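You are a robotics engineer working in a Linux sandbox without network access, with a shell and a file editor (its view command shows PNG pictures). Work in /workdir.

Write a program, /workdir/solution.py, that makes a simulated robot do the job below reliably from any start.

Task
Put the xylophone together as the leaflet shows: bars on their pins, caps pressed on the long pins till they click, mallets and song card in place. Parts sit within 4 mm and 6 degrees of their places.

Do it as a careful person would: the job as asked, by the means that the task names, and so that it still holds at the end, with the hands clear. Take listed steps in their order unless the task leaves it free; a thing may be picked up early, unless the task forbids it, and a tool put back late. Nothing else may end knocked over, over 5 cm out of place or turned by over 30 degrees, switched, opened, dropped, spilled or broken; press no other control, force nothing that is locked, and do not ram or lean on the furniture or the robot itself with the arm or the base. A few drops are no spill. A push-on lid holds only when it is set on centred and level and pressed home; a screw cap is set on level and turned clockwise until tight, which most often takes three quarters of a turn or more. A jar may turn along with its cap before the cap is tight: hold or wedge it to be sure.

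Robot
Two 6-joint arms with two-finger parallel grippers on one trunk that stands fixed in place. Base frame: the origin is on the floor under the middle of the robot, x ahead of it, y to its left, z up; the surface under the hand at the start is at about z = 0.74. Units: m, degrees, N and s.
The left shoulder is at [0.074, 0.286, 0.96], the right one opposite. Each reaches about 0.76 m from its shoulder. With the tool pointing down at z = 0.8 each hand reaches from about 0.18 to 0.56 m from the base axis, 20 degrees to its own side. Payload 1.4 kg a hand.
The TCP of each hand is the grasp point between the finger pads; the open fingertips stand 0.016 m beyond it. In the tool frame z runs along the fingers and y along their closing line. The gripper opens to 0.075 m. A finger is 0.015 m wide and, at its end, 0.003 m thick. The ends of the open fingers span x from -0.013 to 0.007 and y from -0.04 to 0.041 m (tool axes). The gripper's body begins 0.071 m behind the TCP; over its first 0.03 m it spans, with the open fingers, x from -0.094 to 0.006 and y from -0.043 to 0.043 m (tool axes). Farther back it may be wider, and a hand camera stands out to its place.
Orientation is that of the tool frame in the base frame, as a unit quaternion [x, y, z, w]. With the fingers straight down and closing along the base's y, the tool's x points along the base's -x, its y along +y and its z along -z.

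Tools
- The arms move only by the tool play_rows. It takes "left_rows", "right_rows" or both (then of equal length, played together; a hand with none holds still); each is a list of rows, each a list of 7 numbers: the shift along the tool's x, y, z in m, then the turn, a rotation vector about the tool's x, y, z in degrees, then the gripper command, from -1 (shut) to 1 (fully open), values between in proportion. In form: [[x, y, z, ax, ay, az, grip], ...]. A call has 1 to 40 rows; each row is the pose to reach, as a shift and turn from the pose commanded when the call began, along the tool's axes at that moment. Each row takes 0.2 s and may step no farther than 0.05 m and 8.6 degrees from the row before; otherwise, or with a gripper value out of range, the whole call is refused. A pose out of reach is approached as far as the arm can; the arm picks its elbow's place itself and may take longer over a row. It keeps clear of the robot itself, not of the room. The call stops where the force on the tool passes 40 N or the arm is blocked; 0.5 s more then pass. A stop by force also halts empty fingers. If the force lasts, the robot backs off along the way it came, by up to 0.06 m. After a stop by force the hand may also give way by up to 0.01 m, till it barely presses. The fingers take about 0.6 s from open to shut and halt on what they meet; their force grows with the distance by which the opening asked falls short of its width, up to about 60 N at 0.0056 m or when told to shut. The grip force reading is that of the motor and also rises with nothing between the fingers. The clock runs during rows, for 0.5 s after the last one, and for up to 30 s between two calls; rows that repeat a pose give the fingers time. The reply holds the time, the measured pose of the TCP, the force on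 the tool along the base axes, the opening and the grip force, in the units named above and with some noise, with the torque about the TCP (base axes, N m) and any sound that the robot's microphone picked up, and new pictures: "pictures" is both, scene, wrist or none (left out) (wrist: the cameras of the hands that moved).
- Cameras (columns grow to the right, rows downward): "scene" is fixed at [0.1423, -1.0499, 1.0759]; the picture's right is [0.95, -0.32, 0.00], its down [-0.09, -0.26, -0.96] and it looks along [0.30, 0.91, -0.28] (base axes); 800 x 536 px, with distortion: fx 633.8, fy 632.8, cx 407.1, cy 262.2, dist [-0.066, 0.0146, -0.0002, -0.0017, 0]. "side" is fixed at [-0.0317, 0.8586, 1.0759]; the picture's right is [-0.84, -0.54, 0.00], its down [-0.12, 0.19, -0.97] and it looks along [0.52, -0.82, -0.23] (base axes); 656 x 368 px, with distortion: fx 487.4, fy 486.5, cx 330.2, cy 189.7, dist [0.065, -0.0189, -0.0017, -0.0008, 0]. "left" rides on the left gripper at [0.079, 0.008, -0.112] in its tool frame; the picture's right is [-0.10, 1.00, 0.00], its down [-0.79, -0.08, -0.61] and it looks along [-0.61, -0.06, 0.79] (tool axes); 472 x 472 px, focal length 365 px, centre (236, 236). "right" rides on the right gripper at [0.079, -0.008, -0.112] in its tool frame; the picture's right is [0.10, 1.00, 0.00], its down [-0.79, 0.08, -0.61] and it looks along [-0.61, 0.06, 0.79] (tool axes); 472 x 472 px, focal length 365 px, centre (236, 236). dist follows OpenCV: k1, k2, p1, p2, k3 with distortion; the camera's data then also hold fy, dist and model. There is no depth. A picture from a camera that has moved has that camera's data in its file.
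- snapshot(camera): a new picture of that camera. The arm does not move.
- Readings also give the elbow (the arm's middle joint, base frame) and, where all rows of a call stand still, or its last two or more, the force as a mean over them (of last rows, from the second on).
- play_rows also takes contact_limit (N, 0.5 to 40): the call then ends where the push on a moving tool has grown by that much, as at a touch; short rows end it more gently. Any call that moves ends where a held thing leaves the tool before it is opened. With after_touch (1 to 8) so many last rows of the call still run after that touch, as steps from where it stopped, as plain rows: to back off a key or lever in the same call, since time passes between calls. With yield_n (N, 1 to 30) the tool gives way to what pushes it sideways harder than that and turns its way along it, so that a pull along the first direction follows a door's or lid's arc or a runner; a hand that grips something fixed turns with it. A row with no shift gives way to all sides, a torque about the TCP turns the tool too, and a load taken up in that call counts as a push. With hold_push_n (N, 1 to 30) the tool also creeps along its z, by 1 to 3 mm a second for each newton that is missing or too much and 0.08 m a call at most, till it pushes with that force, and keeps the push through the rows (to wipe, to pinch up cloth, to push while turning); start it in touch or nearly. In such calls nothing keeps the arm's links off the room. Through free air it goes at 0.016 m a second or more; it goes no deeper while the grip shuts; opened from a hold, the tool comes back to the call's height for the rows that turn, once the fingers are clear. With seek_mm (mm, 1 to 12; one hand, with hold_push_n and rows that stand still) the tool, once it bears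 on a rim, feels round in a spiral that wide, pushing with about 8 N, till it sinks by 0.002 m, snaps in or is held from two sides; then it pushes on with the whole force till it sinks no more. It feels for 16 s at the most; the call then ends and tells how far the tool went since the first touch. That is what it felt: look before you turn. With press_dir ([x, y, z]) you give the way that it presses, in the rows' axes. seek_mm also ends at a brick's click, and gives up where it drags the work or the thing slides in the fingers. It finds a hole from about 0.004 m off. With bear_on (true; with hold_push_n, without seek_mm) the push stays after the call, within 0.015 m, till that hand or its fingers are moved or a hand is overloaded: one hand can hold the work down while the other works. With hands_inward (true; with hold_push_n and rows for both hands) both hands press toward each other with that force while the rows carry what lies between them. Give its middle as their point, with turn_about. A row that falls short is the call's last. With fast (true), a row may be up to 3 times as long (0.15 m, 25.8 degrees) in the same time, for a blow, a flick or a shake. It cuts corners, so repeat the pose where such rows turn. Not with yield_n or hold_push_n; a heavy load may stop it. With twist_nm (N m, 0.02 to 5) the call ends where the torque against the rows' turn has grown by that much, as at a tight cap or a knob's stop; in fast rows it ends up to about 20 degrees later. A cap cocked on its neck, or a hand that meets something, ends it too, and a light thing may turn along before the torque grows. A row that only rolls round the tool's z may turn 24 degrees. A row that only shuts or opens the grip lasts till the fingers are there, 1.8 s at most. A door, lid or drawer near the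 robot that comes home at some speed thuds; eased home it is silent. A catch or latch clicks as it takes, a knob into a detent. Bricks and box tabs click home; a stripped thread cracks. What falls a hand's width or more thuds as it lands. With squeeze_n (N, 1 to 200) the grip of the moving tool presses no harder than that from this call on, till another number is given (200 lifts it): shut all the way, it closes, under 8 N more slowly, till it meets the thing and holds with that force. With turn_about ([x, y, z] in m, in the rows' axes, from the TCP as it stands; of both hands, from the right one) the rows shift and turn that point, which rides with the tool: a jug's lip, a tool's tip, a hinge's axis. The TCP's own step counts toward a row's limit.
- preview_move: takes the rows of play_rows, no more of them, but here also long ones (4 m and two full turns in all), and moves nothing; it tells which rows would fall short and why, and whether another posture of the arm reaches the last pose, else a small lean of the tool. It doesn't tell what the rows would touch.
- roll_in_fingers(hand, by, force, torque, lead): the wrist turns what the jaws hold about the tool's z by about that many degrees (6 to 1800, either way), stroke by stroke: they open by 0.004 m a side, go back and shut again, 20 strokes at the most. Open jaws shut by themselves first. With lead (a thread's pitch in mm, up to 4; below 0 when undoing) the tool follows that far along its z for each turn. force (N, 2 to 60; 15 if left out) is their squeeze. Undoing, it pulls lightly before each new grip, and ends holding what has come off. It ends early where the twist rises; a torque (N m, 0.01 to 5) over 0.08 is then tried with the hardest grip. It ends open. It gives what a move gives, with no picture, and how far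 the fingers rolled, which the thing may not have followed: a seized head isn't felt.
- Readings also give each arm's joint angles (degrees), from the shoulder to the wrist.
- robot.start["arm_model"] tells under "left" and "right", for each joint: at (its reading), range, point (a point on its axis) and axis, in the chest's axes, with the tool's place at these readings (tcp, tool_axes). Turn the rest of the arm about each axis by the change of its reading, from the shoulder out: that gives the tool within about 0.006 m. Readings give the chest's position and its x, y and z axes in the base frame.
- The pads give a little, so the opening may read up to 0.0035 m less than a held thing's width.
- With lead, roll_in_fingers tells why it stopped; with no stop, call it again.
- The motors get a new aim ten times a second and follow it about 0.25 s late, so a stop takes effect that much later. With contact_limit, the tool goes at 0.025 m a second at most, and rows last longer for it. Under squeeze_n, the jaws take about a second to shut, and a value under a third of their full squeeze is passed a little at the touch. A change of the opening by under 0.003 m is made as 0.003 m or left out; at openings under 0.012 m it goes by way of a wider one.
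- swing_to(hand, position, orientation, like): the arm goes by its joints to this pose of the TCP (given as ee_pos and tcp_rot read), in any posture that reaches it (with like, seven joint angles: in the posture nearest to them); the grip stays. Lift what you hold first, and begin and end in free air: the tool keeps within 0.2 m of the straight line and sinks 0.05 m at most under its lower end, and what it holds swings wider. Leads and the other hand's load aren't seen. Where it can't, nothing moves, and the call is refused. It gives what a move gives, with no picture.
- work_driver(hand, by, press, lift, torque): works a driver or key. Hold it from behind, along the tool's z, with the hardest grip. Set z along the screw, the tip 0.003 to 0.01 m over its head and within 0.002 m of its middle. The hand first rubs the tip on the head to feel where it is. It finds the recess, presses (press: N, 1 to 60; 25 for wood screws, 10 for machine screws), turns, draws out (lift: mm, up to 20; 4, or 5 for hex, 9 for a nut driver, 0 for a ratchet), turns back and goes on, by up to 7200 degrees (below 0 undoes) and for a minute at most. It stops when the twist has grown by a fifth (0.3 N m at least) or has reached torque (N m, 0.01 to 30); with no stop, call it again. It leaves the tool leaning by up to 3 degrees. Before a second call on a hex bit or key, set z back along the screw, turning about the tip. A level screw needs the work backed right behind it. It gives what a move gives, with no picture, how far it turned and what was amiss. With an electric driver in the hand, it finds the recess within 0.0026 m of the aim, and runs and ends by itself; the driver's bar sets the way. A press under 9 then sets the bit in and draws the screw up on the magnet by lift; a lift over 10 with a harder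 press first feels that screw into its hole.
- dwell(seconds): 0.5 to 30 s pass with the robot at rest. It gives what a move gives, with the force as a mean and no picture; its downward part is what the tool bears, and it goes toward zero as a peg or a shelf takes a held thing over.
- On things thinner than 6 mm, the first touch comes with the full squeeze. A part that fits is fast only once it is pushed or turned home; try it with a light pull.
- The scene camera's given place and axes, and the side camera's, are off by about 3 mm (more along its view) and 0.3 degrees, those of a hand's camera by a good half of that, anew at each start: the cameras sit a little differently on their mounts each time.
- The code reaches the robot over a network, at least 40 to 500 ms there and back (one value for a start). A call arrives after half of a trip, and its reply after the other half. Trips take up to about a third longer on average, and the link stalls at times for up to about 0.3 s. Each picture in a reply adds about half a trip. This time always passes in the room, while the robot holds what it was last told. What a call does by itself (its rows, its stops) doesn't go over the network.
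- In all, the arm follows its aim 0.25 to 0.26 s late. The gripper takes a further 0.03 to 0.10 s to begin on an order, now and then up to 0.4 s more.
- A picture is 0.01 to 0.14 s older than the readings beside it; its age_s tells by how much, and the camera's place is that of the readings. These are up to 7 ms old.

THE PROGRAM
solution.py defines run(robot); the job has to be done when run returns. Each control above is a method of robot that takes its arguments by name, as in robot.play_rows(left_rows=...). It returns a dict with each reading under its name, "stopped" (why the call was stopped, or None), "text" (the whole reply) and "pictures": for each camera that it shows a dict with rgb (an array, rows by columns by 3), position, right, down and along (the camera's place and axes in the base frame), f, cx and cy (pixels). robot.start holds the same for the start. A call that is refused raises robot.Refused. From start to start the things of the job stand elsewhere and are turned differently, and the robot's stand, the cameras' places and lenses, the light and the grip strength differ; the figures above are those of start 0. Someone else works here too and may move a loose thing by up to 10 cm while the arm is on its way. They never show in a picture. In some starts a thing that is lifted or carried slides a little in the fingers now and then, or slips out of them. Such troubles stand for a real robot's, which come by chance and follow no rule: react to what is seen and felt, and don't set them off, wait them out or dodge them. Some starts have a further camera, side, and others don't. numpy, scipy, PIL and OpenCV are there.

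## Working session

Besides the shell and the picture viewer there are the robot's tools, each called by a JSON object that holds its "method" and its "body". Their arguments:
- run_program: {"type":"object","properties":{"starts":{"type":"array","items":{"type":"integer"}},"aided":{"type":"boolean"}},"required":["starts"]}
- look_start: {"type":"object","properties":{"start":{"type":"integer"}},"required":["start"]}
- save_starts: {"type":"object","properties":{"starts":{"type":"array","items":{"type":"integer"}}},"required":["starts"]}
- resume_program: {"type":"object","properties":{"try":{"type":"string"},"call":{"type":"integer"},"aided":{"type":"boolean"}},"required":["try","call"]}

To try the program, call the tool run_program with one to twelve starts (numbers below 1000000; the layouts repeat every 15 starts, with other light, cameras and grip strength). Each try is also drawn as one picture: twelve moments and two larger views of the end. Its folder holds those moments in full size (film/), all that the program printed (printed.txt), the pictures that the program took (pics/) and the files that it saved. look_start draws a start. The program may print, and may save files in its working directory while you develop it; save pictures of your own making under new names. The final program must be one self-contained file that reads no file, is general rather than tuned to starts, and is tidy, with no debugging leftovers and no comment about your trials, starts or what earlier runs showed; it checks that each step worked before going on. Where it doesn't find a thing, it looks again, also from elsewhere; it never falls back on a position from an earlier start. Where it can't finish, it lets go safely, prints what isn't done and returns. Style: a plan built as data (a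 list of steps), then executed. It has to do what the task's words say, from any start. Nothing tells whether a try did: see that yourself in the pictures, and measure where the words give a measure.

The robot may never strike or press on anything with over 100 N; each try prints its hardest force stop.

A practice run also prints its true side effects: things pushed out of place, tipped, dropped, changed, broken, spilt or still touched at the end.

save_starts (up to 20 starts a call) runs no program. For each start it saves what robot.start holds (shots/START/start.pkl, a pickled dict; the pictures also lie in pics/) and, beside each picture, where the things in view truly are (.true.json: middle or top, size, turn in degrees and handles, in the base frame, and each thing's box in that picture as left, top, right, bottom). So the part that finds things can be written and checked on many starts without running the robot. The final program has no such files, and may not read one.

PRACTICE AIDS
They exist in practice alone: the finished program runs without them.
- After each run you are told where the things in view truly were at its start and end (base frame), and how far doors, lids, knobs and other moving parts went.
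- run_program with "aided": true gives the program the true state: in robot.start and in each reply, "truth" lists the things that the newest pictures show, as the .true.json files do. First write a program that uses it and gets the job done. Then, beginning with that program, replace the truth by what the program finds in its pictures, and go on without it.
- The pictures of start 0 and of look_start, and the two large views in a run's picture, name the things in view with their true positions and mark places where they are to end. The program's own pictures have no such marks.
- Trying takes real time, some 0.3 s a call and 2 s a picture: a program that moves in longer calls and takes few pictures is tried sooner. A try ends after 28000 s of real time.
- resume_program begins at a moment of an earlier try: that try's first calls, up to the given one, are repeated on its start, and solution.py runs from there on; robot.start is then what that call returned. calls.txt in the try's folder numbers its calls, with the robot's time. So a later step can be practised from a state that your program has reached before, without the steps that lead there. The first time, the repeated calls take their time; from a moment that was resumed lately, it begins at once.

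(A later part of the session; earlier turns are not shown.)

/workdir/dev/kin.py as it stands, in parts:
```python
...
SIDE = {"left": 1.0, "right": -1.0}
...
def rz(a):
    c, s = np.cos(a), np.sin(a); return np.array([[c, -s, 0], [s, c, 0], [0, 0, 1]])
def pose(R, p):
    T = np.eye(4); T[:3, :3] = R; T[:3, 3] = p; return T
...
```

View /workdir/tmp/a.png

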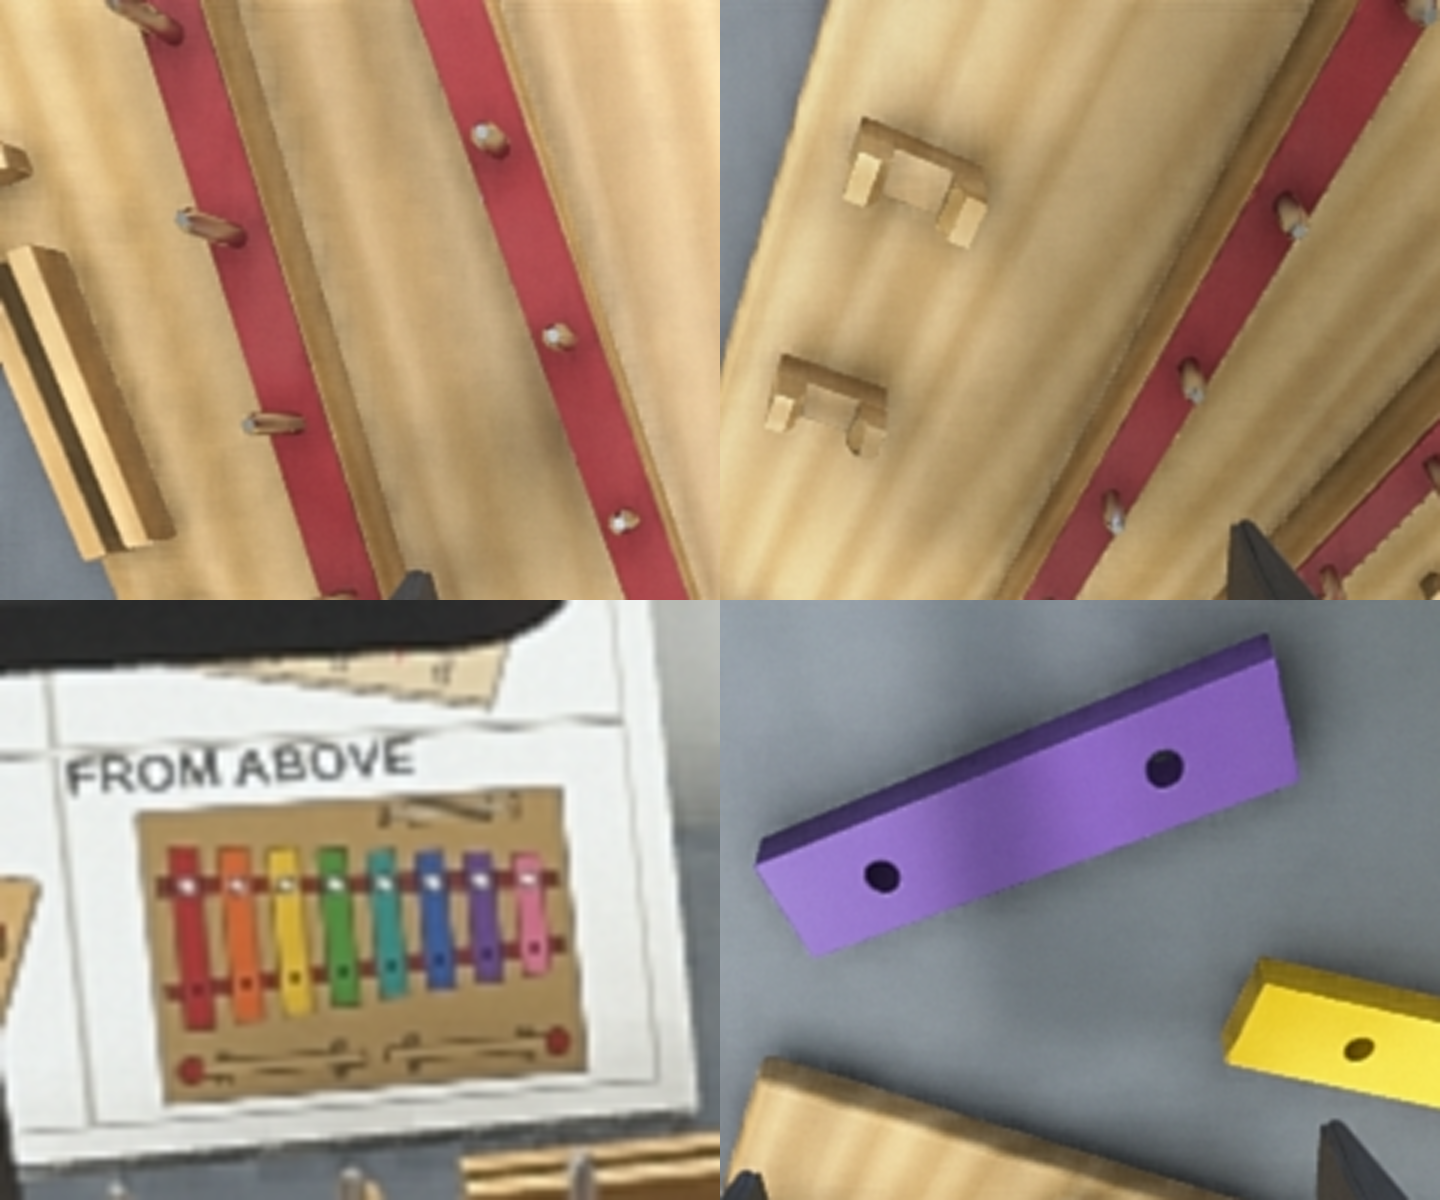

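View /workdir/tmp/b.png

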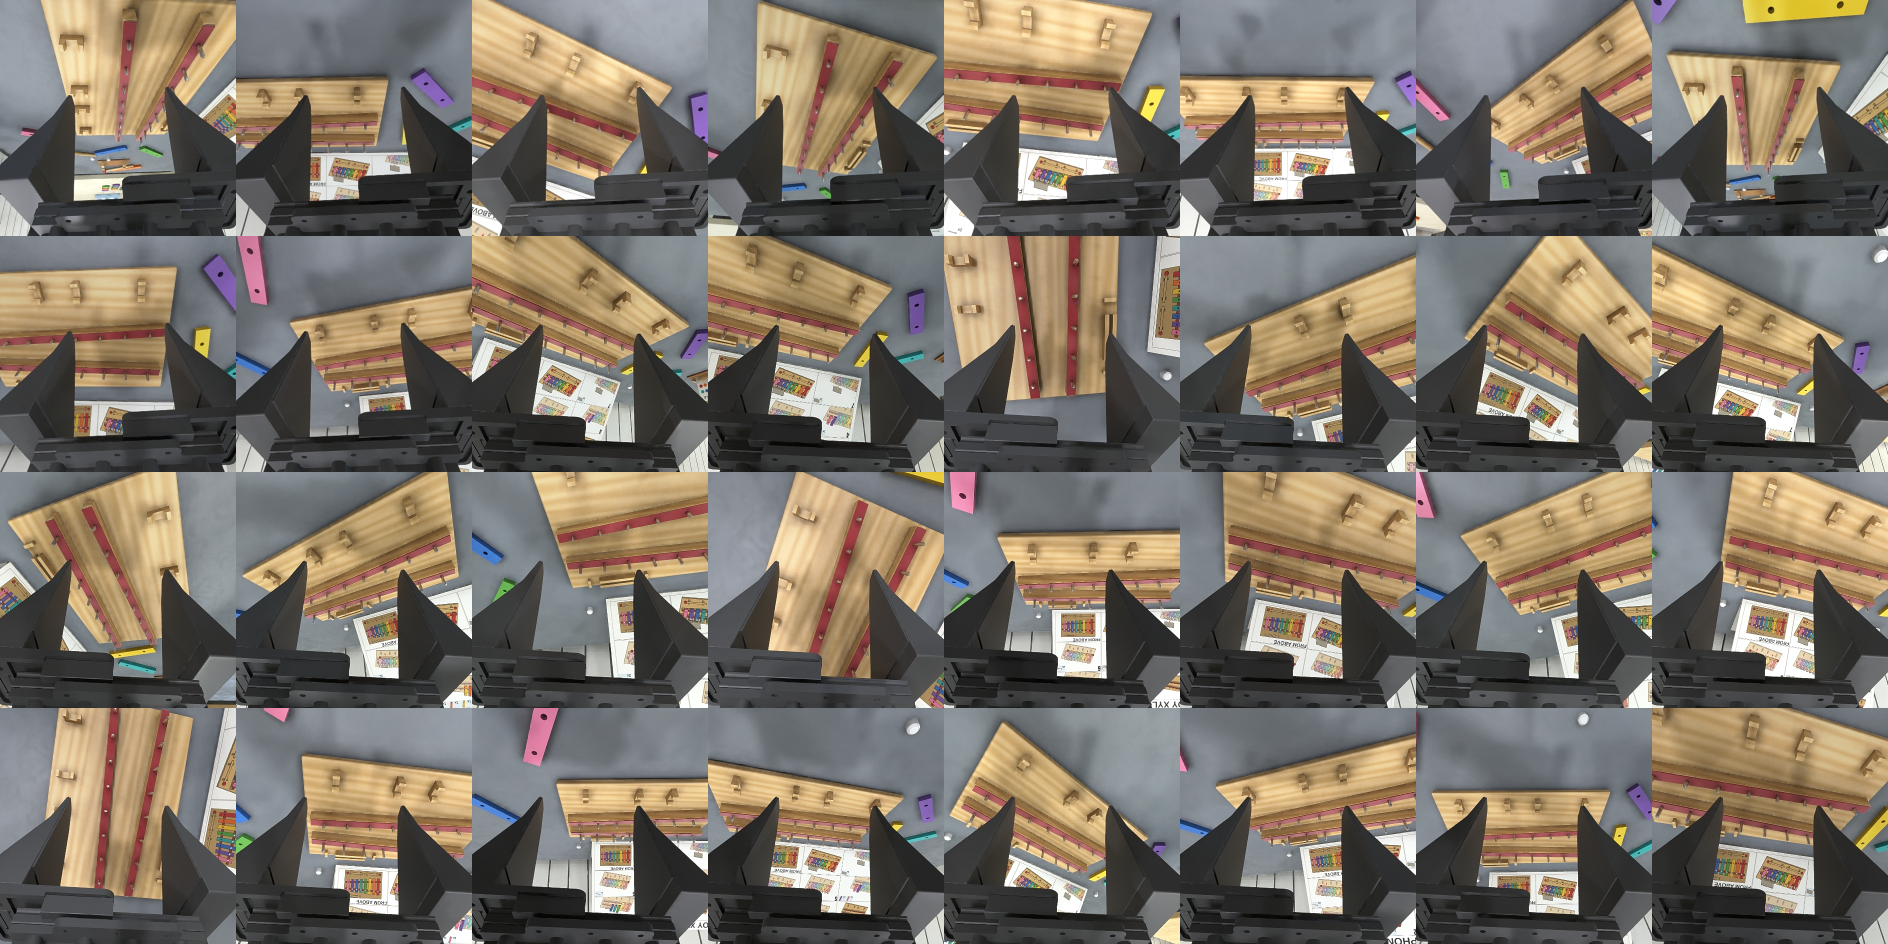

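```bash
cd /workdir; cat > dev/u.py <<'EOF'
import sys; sys.path.insert(0,'/workdir/dev')
import pickle, json, glob, cv2, numpy as np
np.set_printoptions(precision=4,suppress=True,linewidth=170)
def start(s): return pickle.load(open(f'/workdir/shots/{s}/start.pkl','rb'))
def truth(s):
    T={}
    for f in glob.glob(f'/workdir/shots/{s}/pics/*.true.json'):
        for t in json.load(open(f))['things']: T[(t['name'],tuple(t['centre']))]=t
    return list(T.values())
def zoom(im,k): return cv2.resize(im,None,fx=k,fy=k,interpolation=cv2.INTER_CUBIC if k>1 else cv2.INTER_AREA)
def sheet(ims,n,path='/workdir/tmp/a.png',rgb=True):
    H=max(i.shape[0] for i in ims);W=max(i.shape[1] for i in ims); m=(len(ims)+n-1)//n
    o=np.zeros((m*H,n*W,3),np.uint8)
    for j,i in enumerate(ims):
        if i.ndim==2: i=np.dstack([i]*3)
        o[j//n*H:j//n*H+i.shape[0], j%n*W:j%n*W+i.shape[1]]=i
    cv2.imwrite(path,o[...,::-1] if rgb else o)
EOF
cat > tmp/t.py <<'EOF'
import sys; sys.path.insert(0,'/workdir/dev')
from u import *; from kin import *
ims=[]
for s,z in [(3,0.750),(3,0.775),(11,0.750),(11,0.775)]:
    p=start(s)['pictures']['scene']; fr=[t for t in truth(s) if 'frame' in t['name']][0]
    k=2000
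    U,V=np.meshgrid(np.arange(-.2,.2,1/k),np.arange(.14,-.14,-1/k))
    P=np.stack([U,V,0*U],-1)@rz(np.radians(fr['yaw'])).T+[fr['centre'][0],fr['centre'][1],z]
    R=np.array([p['right'],p['down'],p['along']])
    uv,_=cv2.projectPoints((P.reshape(-1,3)-p['position'])@R.T,np.zeros(3),np.zeros(3),np.array([[p['f'],0,p['cx']],[0,p['fy'],p['cy']],[0,0,1]]),p['dist'])
    uv=uv.reshape(*U.shape,2).astype(np.float32)-0.5
    im=cv2.remap(p['rgb'],uv[...,0],uv[...,1],cv2.INTER_CUBIC)
    for u in np.arange(-.2,.2,.05): cv2.line(im,(int((u+.2)*k),0),(int((u+.2)*k),999),(0,0,255),1)
    for v in np.arange(-.1,.14,.05): cv2.line(im,(0,int((.14-v)*k)),(999,int((.14-v)*k)),(0,0,255),1)
    ims.append(im)
sheet(ims,2)
EOF
python3 tmp/t.py
```

```text
(no output)
```

View /workdir/tmp/a.png

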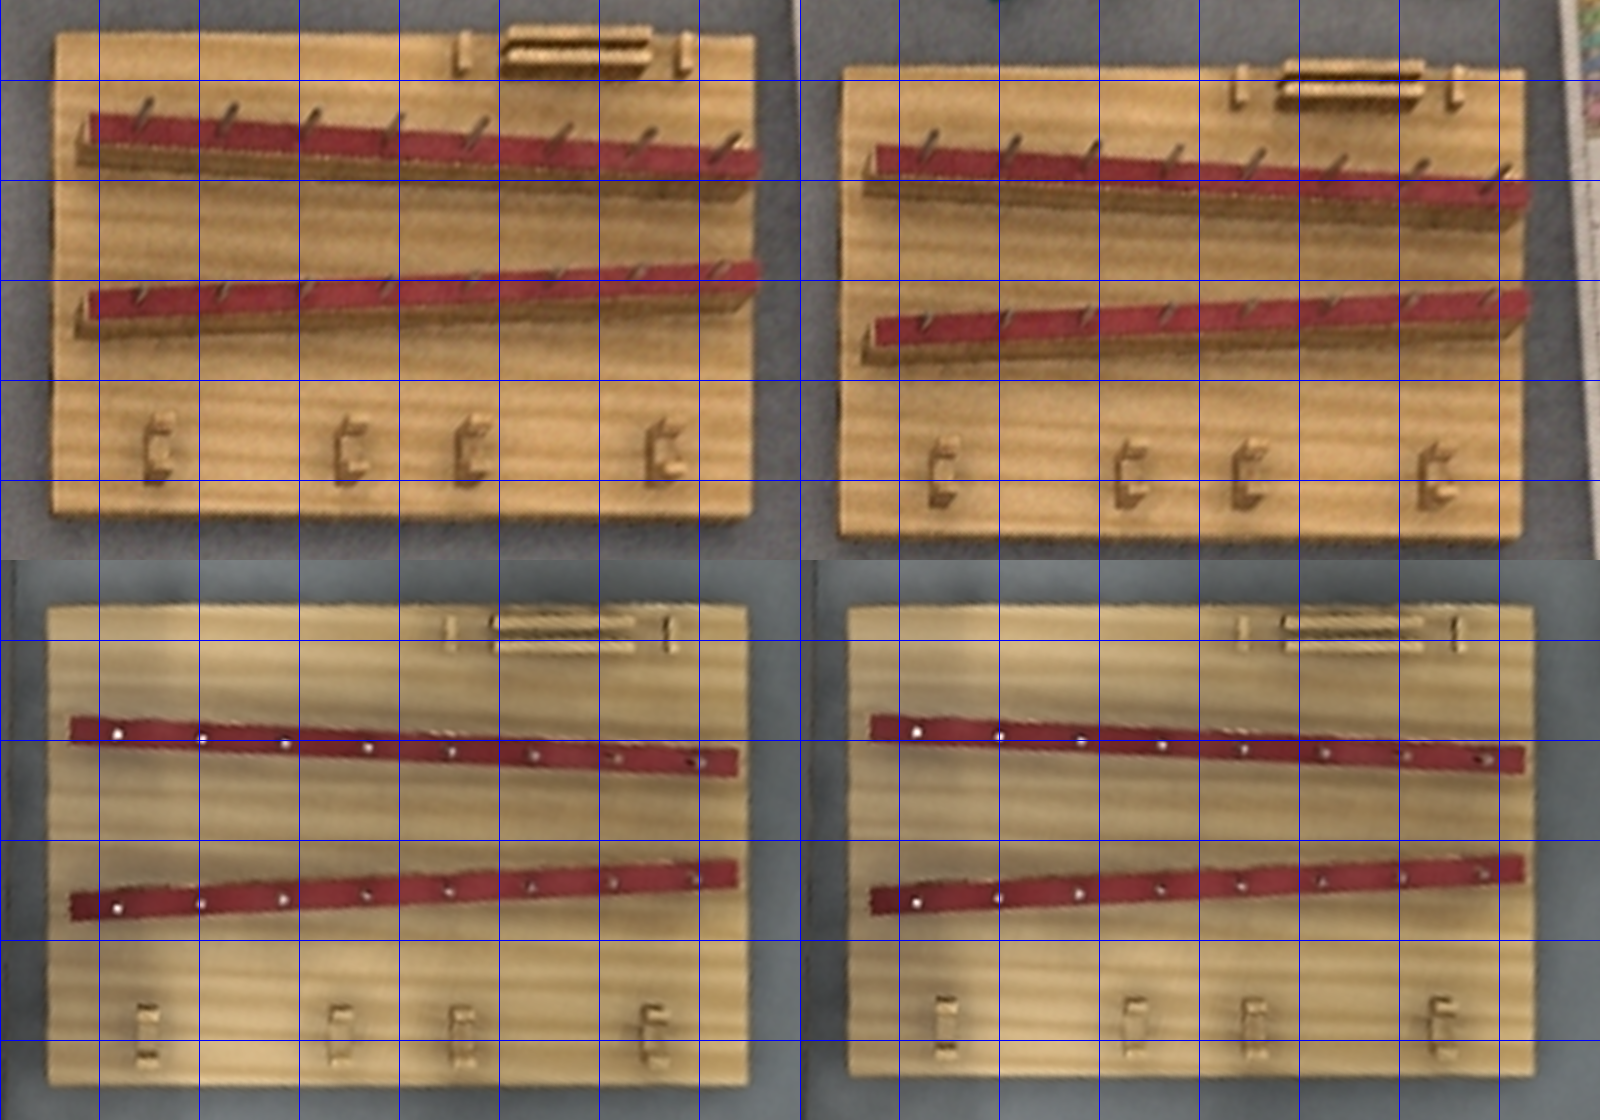

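```bash
cd /workdir; cat > dev/fit0.py <<'EOF'
# calibration-only fitter
from u import *; from kin import *
from scipy.optimize import least_squares
def campose(p):
    R=np.array([p['right'],p['down'],p['along']]).T
    U,_,Vt=np.linalg.svd(R); return pose(U@Vt,p['position'])
def proj(Tco,P,f=364.8,c=235.5):
    X=P@Tco[:3,:3].T+Tco[:3,3]
    return X[:,:2]/X[:,2:]*f+c, X[:,2]
def se3(x): return pose(Rot.from_rotvec(x[3:]).as_matrix(),x[:3])
def box(c,h,yaw=0): return (np.array(c,float),np.array(h,float),rz(yaw))
G0=dict(tb=0.008,zf=0.034,tf=0.001,fw=0.00675,rw=0.0075,f0=-0.163,f1=0.162,g0=-0.163,g1=0.162,va=0.0468,sa=-0.048,vb=-0.0228,sb=0.048,
        cu1=0.03,cu2=0.125,cv=-0.095,cw=0.005,cl=0.015,ch=0.016,pw=0.004,ph=0.026,su=0.08,sv=0.105,sl=0.035,sg=0.003,sw=0.009,sh=0.024,eu=0.055,ew=0.003,el=0.009,eh=0.016)
def frame_boxes(G):
    B=[('board',box([0,0,G['tb']/2],[.175,.12,G['tb']/2]))]
    for v,s,a,b in [(G['va'],G['sa'],G['f0'],G['f1']),(G['vb'],G['sb'],G['g0'],G['g1'])]:
        m=(a+b)/2
        B.append(('felt',box([m,v+s*m,G['zf']-G['tf']/2],[(b-a)/2,G['fw'],G['tf']/2],np.arctan(s))))
        zt=G['zf']-G['tf']
        B.append(('rail',box([m,v+s*m,(zt+G['tb'])/2],[(b-a)/2,G['rw'],(zt-G['tb'])/2],np.arctan(s))))
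    for u in [-G['cu2'],-G['cu1'],G['cu1'],G['cu2']]:
        B.append(('wood',box([u,G['cv'],(G['tb']+G['ch'])/2],[G['cw'],G['cl'],(G['ch']-G['tb'])/2])))
        for s in (-1,1): B.append(('wood',box([u,G['cv']+s*(G['cl']-G['pw']),(G['ph']+G['ch'])/2],[G['cw'],G['pw'],(G['ph']-G['ch'])/2])))
    for s in (-1,1):
        B.append(('wood',box([G['su'],G['sv']+s*(G['sg']+G['sw'])/2,(G['tb']+G['sh'])/2],[G['sl'],(G['sw']-G['sg'])/2,(G['sh']-G['tb'])/2])))
        B.append(('wood',box([G['su']+s*G['eu'],G['sv'],(G['tb']+G['eh'])/2],[G['ew'],G['el'],(G['eh']-G['tb'])/2])))
    return B
def samples(B,counts=None,step=0.004):
    P=[];D=[];N1=[];N2=[];K=[];cs=[];j=0
    for kind,(c,h,R) in B:
        for a in range(3):
            b,d=(a+1)%3,(a+2)%3
            for s1 in(-1,1):
                for s2 in(-1,1):
                    n=counts[j] if counts else max(1,int(2*h[a]/step)); cs.append(n); j+=1
                    t=((np.arange(n)+.5)/n*2-1)*h[a]
                    P.append(c+R[:,b]*s1*h[b]+R[:,d]*s2*h[d]+t[:,None]*R[:,a])
                    D.append(np.tile(R[:,a],(n,1)));N1.append(np.tile(R[:,b]*s1,(n,1)));N2.append(np.tile(R[:,d]*s2,(n,1)));K+= [kind]*n
    return np.vstack(P),np.vstack(D),np.vstack(N1),np.vstack(N2),np.array(K),cs
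def hidden(P,eye,B,eps=2e-4):
    out=np.zeros(len(P),bool)
    for _,(c,h,R) in B:
        o=(P-c)@R; d=(eye-P)@R; d=np.where(abs(d)<1e-9,1e-9,d)
        t1=(-(h-eps)-o)/d; t2=((h-eps)-o)/d
        lo=np.minimum(t1,t2).max(1); hi=np.maximum(t1,t2).min(1)
        out|=(hi>np.maximum(lo,0))&(lo<1)
    return out
def profiles(img,uv,n,r,step=0.5,tang=(-1,0,1)):
    s=np.arange(-r,r+1e-6,step); t=np.c_[-n[:,1],n[:,0]]; o=0
    for k in tang:
        m=(uv[:,None]+k*t[:,None]+s[None,:,None]*n[:,None]).astype(np.float32)
        o=o+cv2.remap(img,m[...,0],m[...,1],cv2.INTER_LINEAR,borderMode=cv2.BORDER_REPLICATE)
    return s,o/len(tang)
def feat(c,kind):
    R,G,B=[c[...,i]+6 for i in range(3)]
    if kind=='board': return np.clip((R-B)/(R+B),-.02,.15)*4
    if kind=='felt': return np.clip((R-2*G+B)/(R+B+G),0.0,0.25)*4
    return np.log(R+G+B)
def search(img,uv,n,r,kind):
    s,pr=profiles(img,uv,n,r+4)
    f=feat(pr,kind); g=f[:,:-4]-f[:,4:]
    if kind=='lum': g=abs(g)
    g=g[:,6:-6]; i=g.argmax(1); sc=g.max(1); i=i+8
    idx=i[:,None]+np.arange(-5,6); w=np.take_along_axis(pr,idx[...,None],1)
    a=w[:,0];b=w[:,-1]; d=a-b
    al=np.clip(((w-b[:,None])*d[:,None]).sum(-1)/((d*d).sum(-1)[:,None]+1e-6),-.2,1.2)
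    if kind=='lum' or kind=='board':
        gg=np.linalg.norm(w[:,2:]-w[:,:-2],axis=-1) ; k=np.clip(gg[:,2:-2].argmax(1)+2,1,7); ar=np.arange(len(k))
        y0,y1,y2=gg[ar,k-1],gg[ar,k],gg[ar,k+1]
        off=s[i]+(k-4+np.clip(.5*(y0-y2)/(y0-2*y1+y2-1e-6),-1,1))*.5
    else: off=s[i]+(al.sum(1)-5.5)*.5
    return off,sc
def match(img,mask,Tco,S,B,r,kinds):
    P,D,N1,N2,K,_=S; eye=np.linalg.inv(Tco)[:3,3]; v=eye-P; v/=np.linalg.norm(v,axis=1)[:,None]
    f1=(N1*v).sum(1); f2=(N2*v).sum(1)
    uv,z=proj(Tco,P); ok=((f1>0)|(f2>0))&(z>.03)&(uv.min(1)>6)&(uv.max(1)<466)
    ok[ok]&=~mask[uv[ok,1].astype(int),uv[ok,0].astype(int)]
    ok[ok]&=~hidden(P[ok],eye,B)
    sil=(f1>0)!=(f2>0)
    t=proj(Tco,P+D*1e-3)[0]-uv; t/=np.linalg.norm(t,axis=1)[:,None]+1e-9; n=np.c_[t[:,1],-t[:,0]]
    o=proj(Tco,P+(N1+N2)*1e-4)[0]-uv; n*=np.sign((n*o).sum(1))[:,None]
    res=[]
    for kind in kinds:
        if kind=='board': sel=ok&sil&(K=='board')&(abs(f1)>.1)&(abs(f2)>.1)
        elif kind=='felt': sel=ok&sil&(K=='felt')&(abs(D[:,2])<.5)
        else: sel=ok&(K!='felt')&~((K=='board')&sil)&(np.maximum(f1,f2)>.25)&(abs(f1)>.15)&(abs(f2)>.15)&~((K=='rail')&(P[:,2]>.02))
        i=np.nonzero(sel)[0]
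        if len(i)==0: continue
        off,sc=search(img,uv[i],n[i],r if kind!='lum' else min(r,3),kind)
        g=sc>(0.2 if kind!='lum' else .12)
        res.append((i[g],(uv[i]+off[:,None]*n[i])[g],n[i][g],np.full(g.sum(),1. if kind!='lum' else .5)))
    return [np.concatenate(x) for x in zip(*res)]
def solve(Tco,P,q,n,w,scale,prior=None):
    def f(x):
        r=((proj(se3(x)@Tco,P)[0]-q)*n).sum(1)*w
        return np.r_[np.sign(r)*scale*np.sqrt(np.log1p((r/scale)**2)),x[:3]/.02,x[3:]/.1]
    x=least_squares(f,np.zeros(6),x_scale=[1e-3]*3+[1e-2]*3,max_nfev=15).x
    return se3(x)@Tco
def overlay(img,Tco,S,B,k=2,m=None):
    o=zoom(img.astype(np.uint8),k); P,D,N1,N2,K,_=S; eye=np.linalg.inv(Tco)[:3,3]; v=eye-P
    uv,z=proj(Tco,P); ok=(((N1*v).sum(1)>0)|((N2*v).sum(1)>0))&(z>.03)&(uv.min(1)>0)&(uv.max(1)<471); ok[ok]&=~hidden(P[ok],eye,B)
    for p in uv[ok]: cv2.circle(o,tuple(np.round(((p+.5)*k-.5)*16).astype(int).tolist()),8,(0,0,255),-1,cv2.LINE_AA,4)
    return o
EOF
cat > tmp/t.py <<'EOF'
import sys; sys.path.insert(0,'/workdir/dev')
from fit0 import *
L=pickle.load(open('/workdir/runs/002_start14/log.pkl','rb'))
V=[(L[i][0].split()[1],L[i][1]['pictures'][L[i][0].split()[1]],L[i-1][1]) for i in range(len(L)) if L[i][0].startswith('snap')]
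masks={}
for h in SIDE:
    st=np.array([p['rgb'] for hh,p,_ in V if hh==h]).astype(np.float32)
    m=(np.percentile(st.max(-1),85,axis=0)<95)|(np.median(st.max(-1)-st.min(-1),axis=0)<14)&(np.arange(472)[:,None]>300)
    masks[h]=cv2.dilate(m.astype(np.uint8),np.ones((11,11)))>0
Two=pose(rz(-np.pi/2),[.53,0,.74]); B=frame_boxes(G0); S=samples(B); out=[];Ts=[]
for h,p,r in V:
    img=p['rgb'].astype(np.float32); T0=T=np.linalg.inv(campose(p))@Two
    for rr,sc in [(30,10),(30,6),(16,3),(8,2),(4,1),(3,1)]:
        i,q,n,w=match(img,masks[h],T,S,B,rr,['board','felt']); T=solve(T,S[0][i],q,n,w,sc)
    e=((proj(T,S[0][i])[0]-q)*n).sum(1)
    print(h,len(i),np.median(abs(e)).round(2)); Ts.append(T)
    out.append(overlay(img,T,S,B))
pickle.dump((V,masks,Ts),open('/workdir/tmp/cal1.pkl','wb'))
sheet([out[i] for i in (1,7,10,14)],2)
EOF
python3 tmp/t.py | tr '\n' ';'
```

```text
left 385 0.26;left 290 0.24;left 189 0.13;left 279 0.13;left 258 0.18;left 263 0.25;left 391 0.4;left 233 0.17;left 325 0.28;left 255 0.17;left 513 0.48;left 263 0.17;left 430 0.23;left 355 0.25;left 266 0.17;left 407 0.29;left 319 0.14;left 375 0.38;left 370 0.16;left 442 0.38;left 364 0.13;left 340 0.21;right 403 0.17;right 354 0.14;right 254 0.54;right 197 0.14;right 312 0.12;right 369 0.19;right 306 0.18;right 484 0.18;right 304 0.15;right 229 0.25;right 403 0.33;right 336 0.19;right 393 0.13;right 333 0.14;right 348 0.52;right 339 0.19;right 388 0.4;right 443 0.39;right 342 0.15;right 417 0.24;right 362 0.18;right 354 0.18;
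```

View /workdir/tmp/a.png

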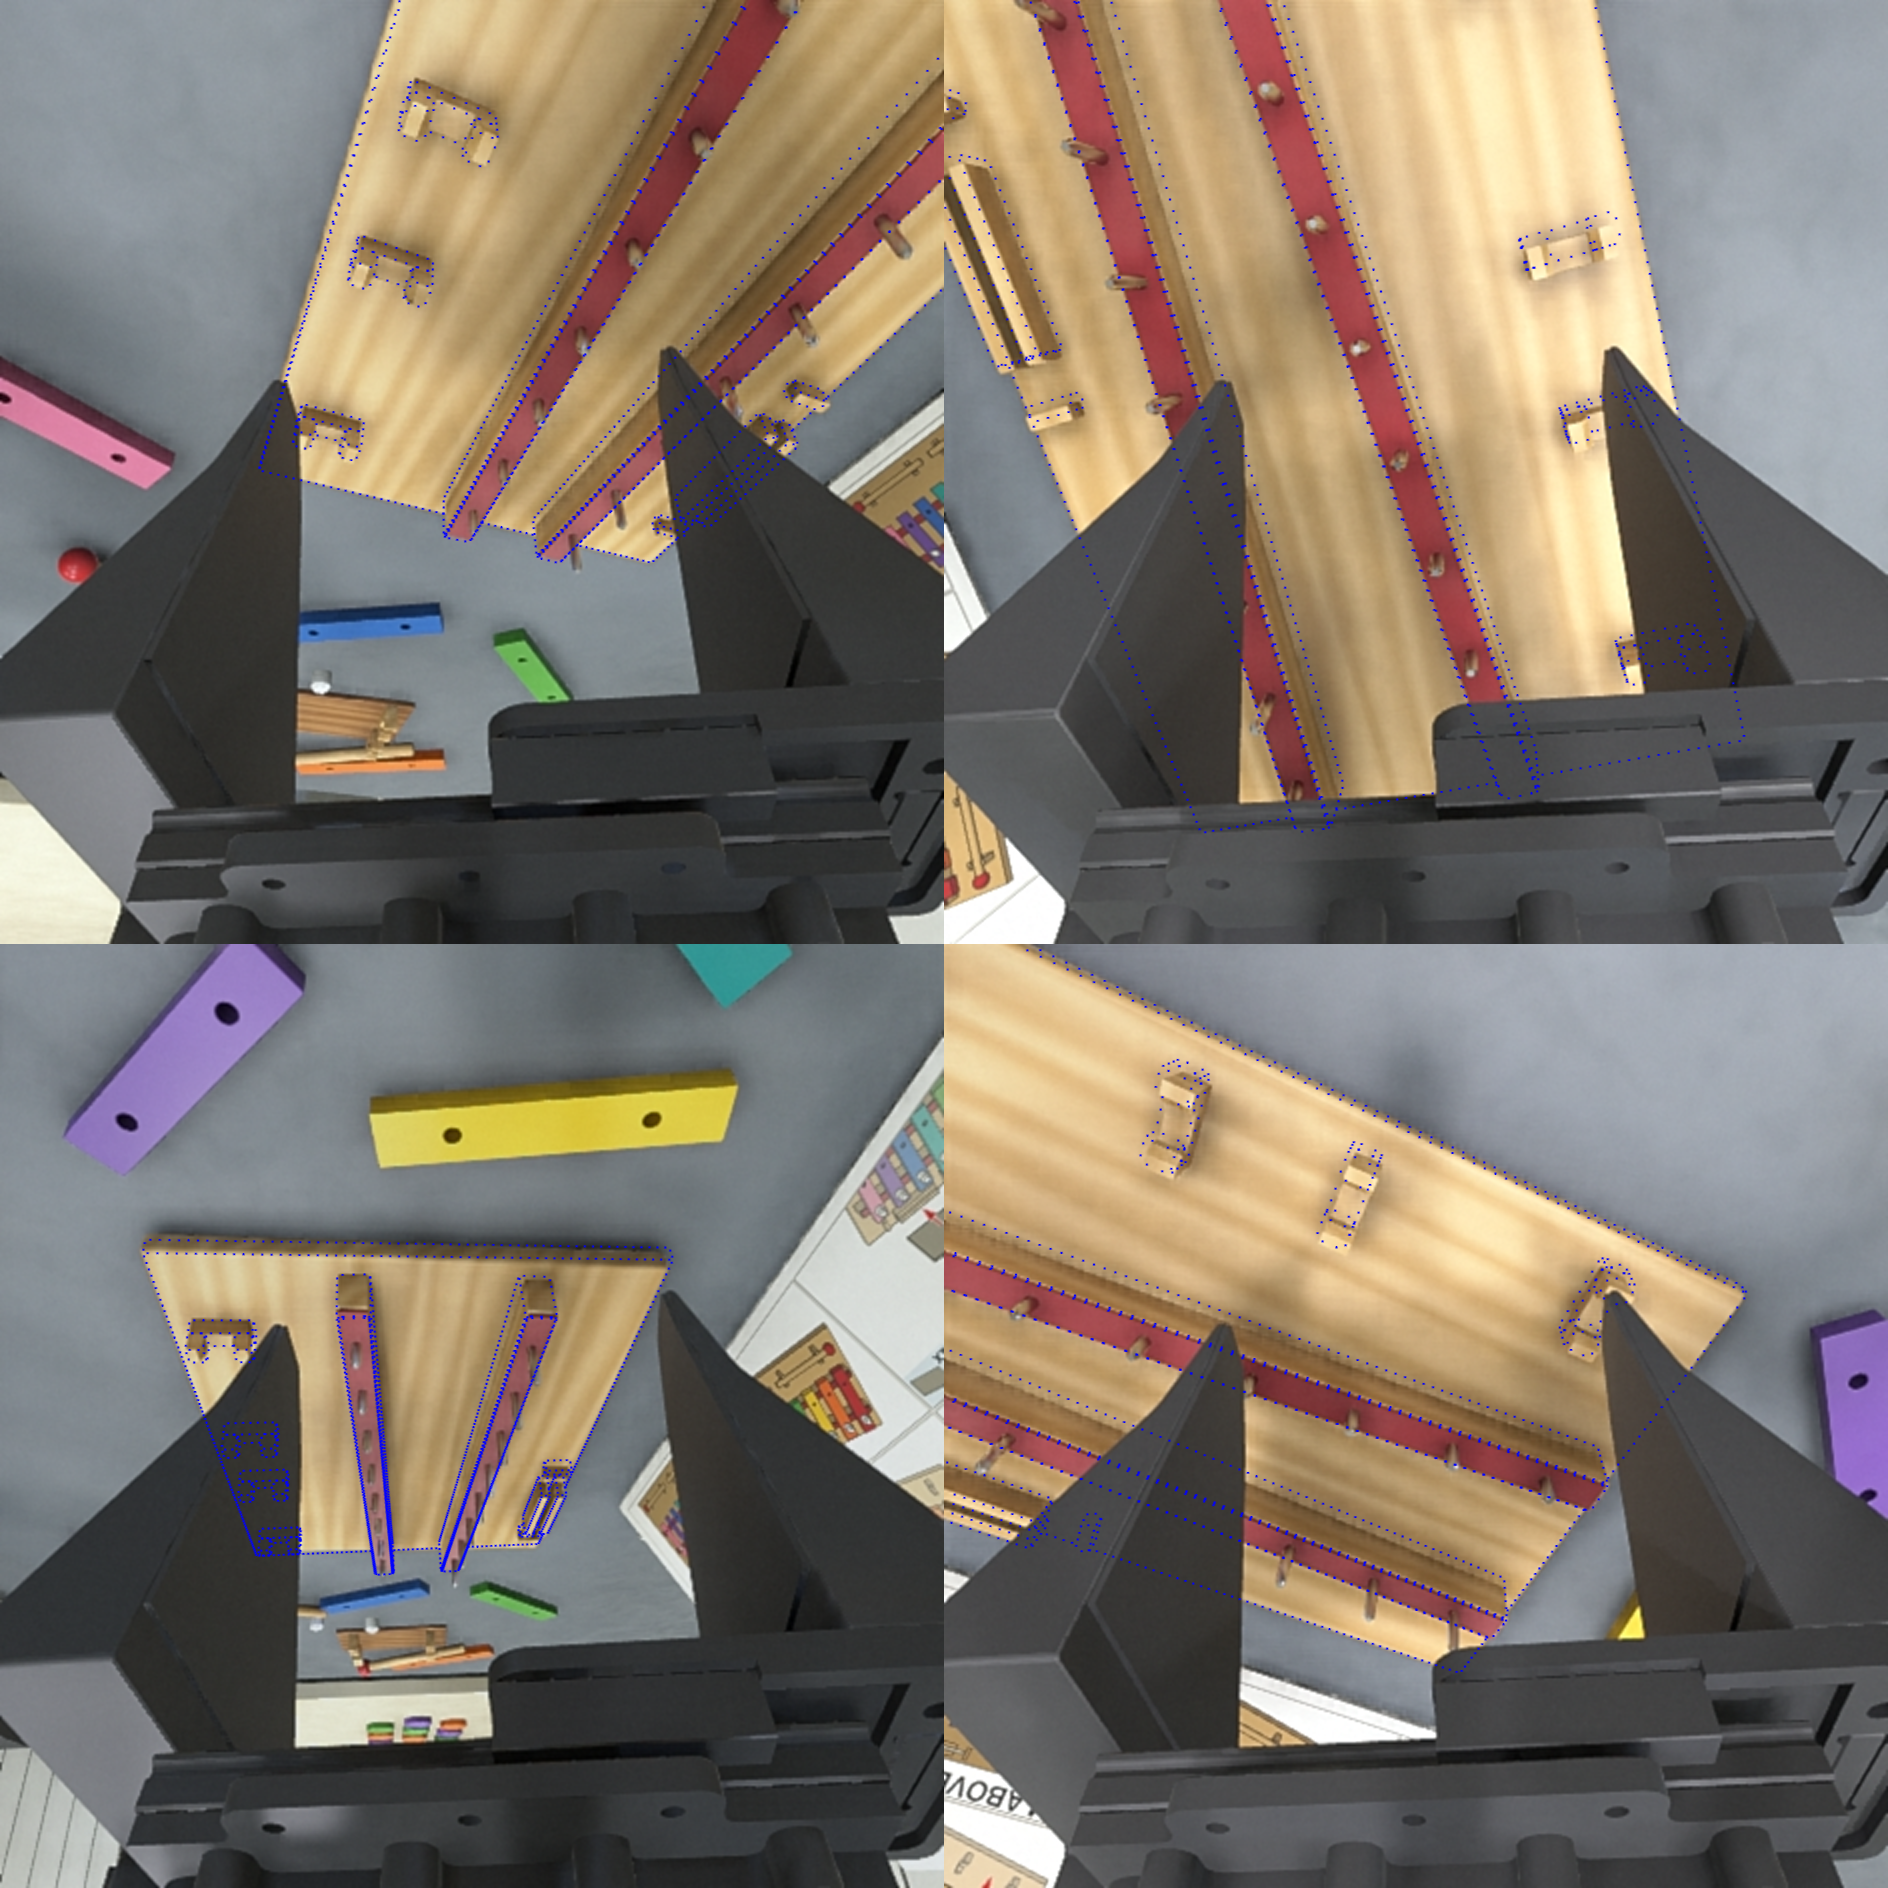

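```bash
cd /workdir; cat > tmp/ba.py <<'EOF'
import sys; sys.path.insert(0,'/workdir/dev')
from fit0 import *
V,masks,Ts=pickle.load(open('/workdir/tmp/cal1.pkl','rb'))
imgs=[p['rgb'].astype(np.float32) for h,p,r in V]
G=dict(G0); G.update(tb=.01,zf=.032,rw=.007,ph=.028,ch=.018,sh=.026,eh=.018)
def ba(G,Ts,keys,kinds,r,sc):
    B=frame_boxes(G); S=samples(B,step=.003); cs=S[5]
    dP=[]
    for k in keys:
        g=dict(G); g[k]+=1e-5; dP.append((samples(frame_boxes(g),cs)[0]-S[0])/1e-5)
    dP=np.stack(dP,-1); nk=len(keys); H=np.eye(nk)/.01**2; b=np.zeros(nk); st=[]; E=[]
    for (h,p,_),img,T in zip(V,imgs,Ts):
        i,q,n,w=match(img,masks[h],T,S,B,r,kinds)
        X=S[0][i]@T[:3,:3].T+T[:3,3]; uv=proj(T,S[0][i])[0]; e=((uv-q)*n).sum(1); E.append(e)
        gx=np.c_[n*364.8/X[:,2:],-(n*X[:,:2]).sum(1)*364.8/X[:,2]**2]
        Jc=np.c_[gx,np.cross(X,gx)]; Jg=np.einsum('ni,nik->nk',gx@T[:3,:3],dP[i])
        W=w**2/(1+(e/sc)**2)
        A=np.linalg.inv(Jc.T@(W[:,None]*Jc)+np.diag([1/.01**2]*3+[1/.05**2]*3)); C=Jc.T@(W[:,None]*Jg); bc=Jc.T@(W*e)
        H+=Jg.T@(W[:,None]*Jg)-C.T@A@C; b+=Jg.T@(W*e)-C.T@A@bc; st.append((A,C,bc))
    x=-np.linalg.solve(H,b); G=dict(G)
    for k,v in zip(keys,x): G[k]+=v
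    Ts=[se3(-A@(bc+C@x))@T for (A,C,bc),T in zip(st,Ts)]
    return G,Ts,np.median(abs(np.concatenate(E))),np.sqrt(np.diag(np.linalg.inv(H)))
k1=['tb','zf','fw','f0','f1','g0','g1','va','sa','vb','sb']
for it in range(12): G,Ts,e,sd=ba(G,Ts,k1,['board','felt'],5,1. if it<6 else .5)
print(e,{k:round(G[k]*1000,2) for k in k1},sd*1000)
k2=[k for k in G if k!='tf']
for it in range(25): G,Ts,e,sd=ba(G,Ts,k2,['board','felt','lum'],4 if it<15 else 2,1. if it<15 else .5)
print(e,{k:float(round(G[k]*1000,2)) for k in k2})
pickle.dump((G,Ts),open('/workdir/tmp/cal2.pkl','wb'))
B=frame_boxes(G); S=samples(B,step=.002)
o=lambda i,x,y,w,h,k: overlay(imgs[i],Ts[i],S,B,k)[y*k:(y+h)*k,x*k:(x+w)*k]
sheet([o(1,170,10,150,120,4),o(7,0,50,150,120,4),o(12,90,20,150,120,4),o(15,90,40,150,120,4),o(24,320,60,150,120,4),o(3,10,0,150,120,4)],3)
EOF
time python3 tmp/ba.py
```

```text
0.16844582526707239 {'tb': np.float64(10.15), 'zf': np.float64(32.93), 'fw': np.float64(6.88), 'f0': np.float64(-163.98), 'f1': np.float64(164.16), 'g0': np.float64(-163.94), 'g1': np.float64(164.08), 'va': np.float64(50.57), 'sa': np.float64(-49.07), 'vb': np.float64(-20.33), 'sb': np.float64(49.32)} [0.1698 0.1302 0.0127 0.1604 0.1781 0.1491 0.1614 0.1128 0.4635 0.0907 0.3733]
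0.2246611113995947 {'tb': 8.82, 'zf': 31.83, 'fw': 6.85, 'rw': 5.69, 'f0': -163.89, 'f1': 164.07, 'g0': -163.86, 'g1': 164.05, 'va': 50.58, 'sa': -49.34, 'vb': -20.06, 'sb': 49.25, 'cu1': 30.19, 'cu2': 125.72, 'cv': -92.89, 'cw': 4.83, 'cl': 13.7, 'ch': 19.38, 'pw': 3.45, 'ph': 24.8, 'su': 80.52, 'sv': 103.54, 'sl': 34.96, 'sg': -0.0, 'sw': 5.69, 'sh': 22.81, 'eu': 55.19, 'ew': 2.61, 'el': 6.56, 'eh': 19.16}
real	0m21.370s
user	0m27.967s
sys	0m0.251s
```

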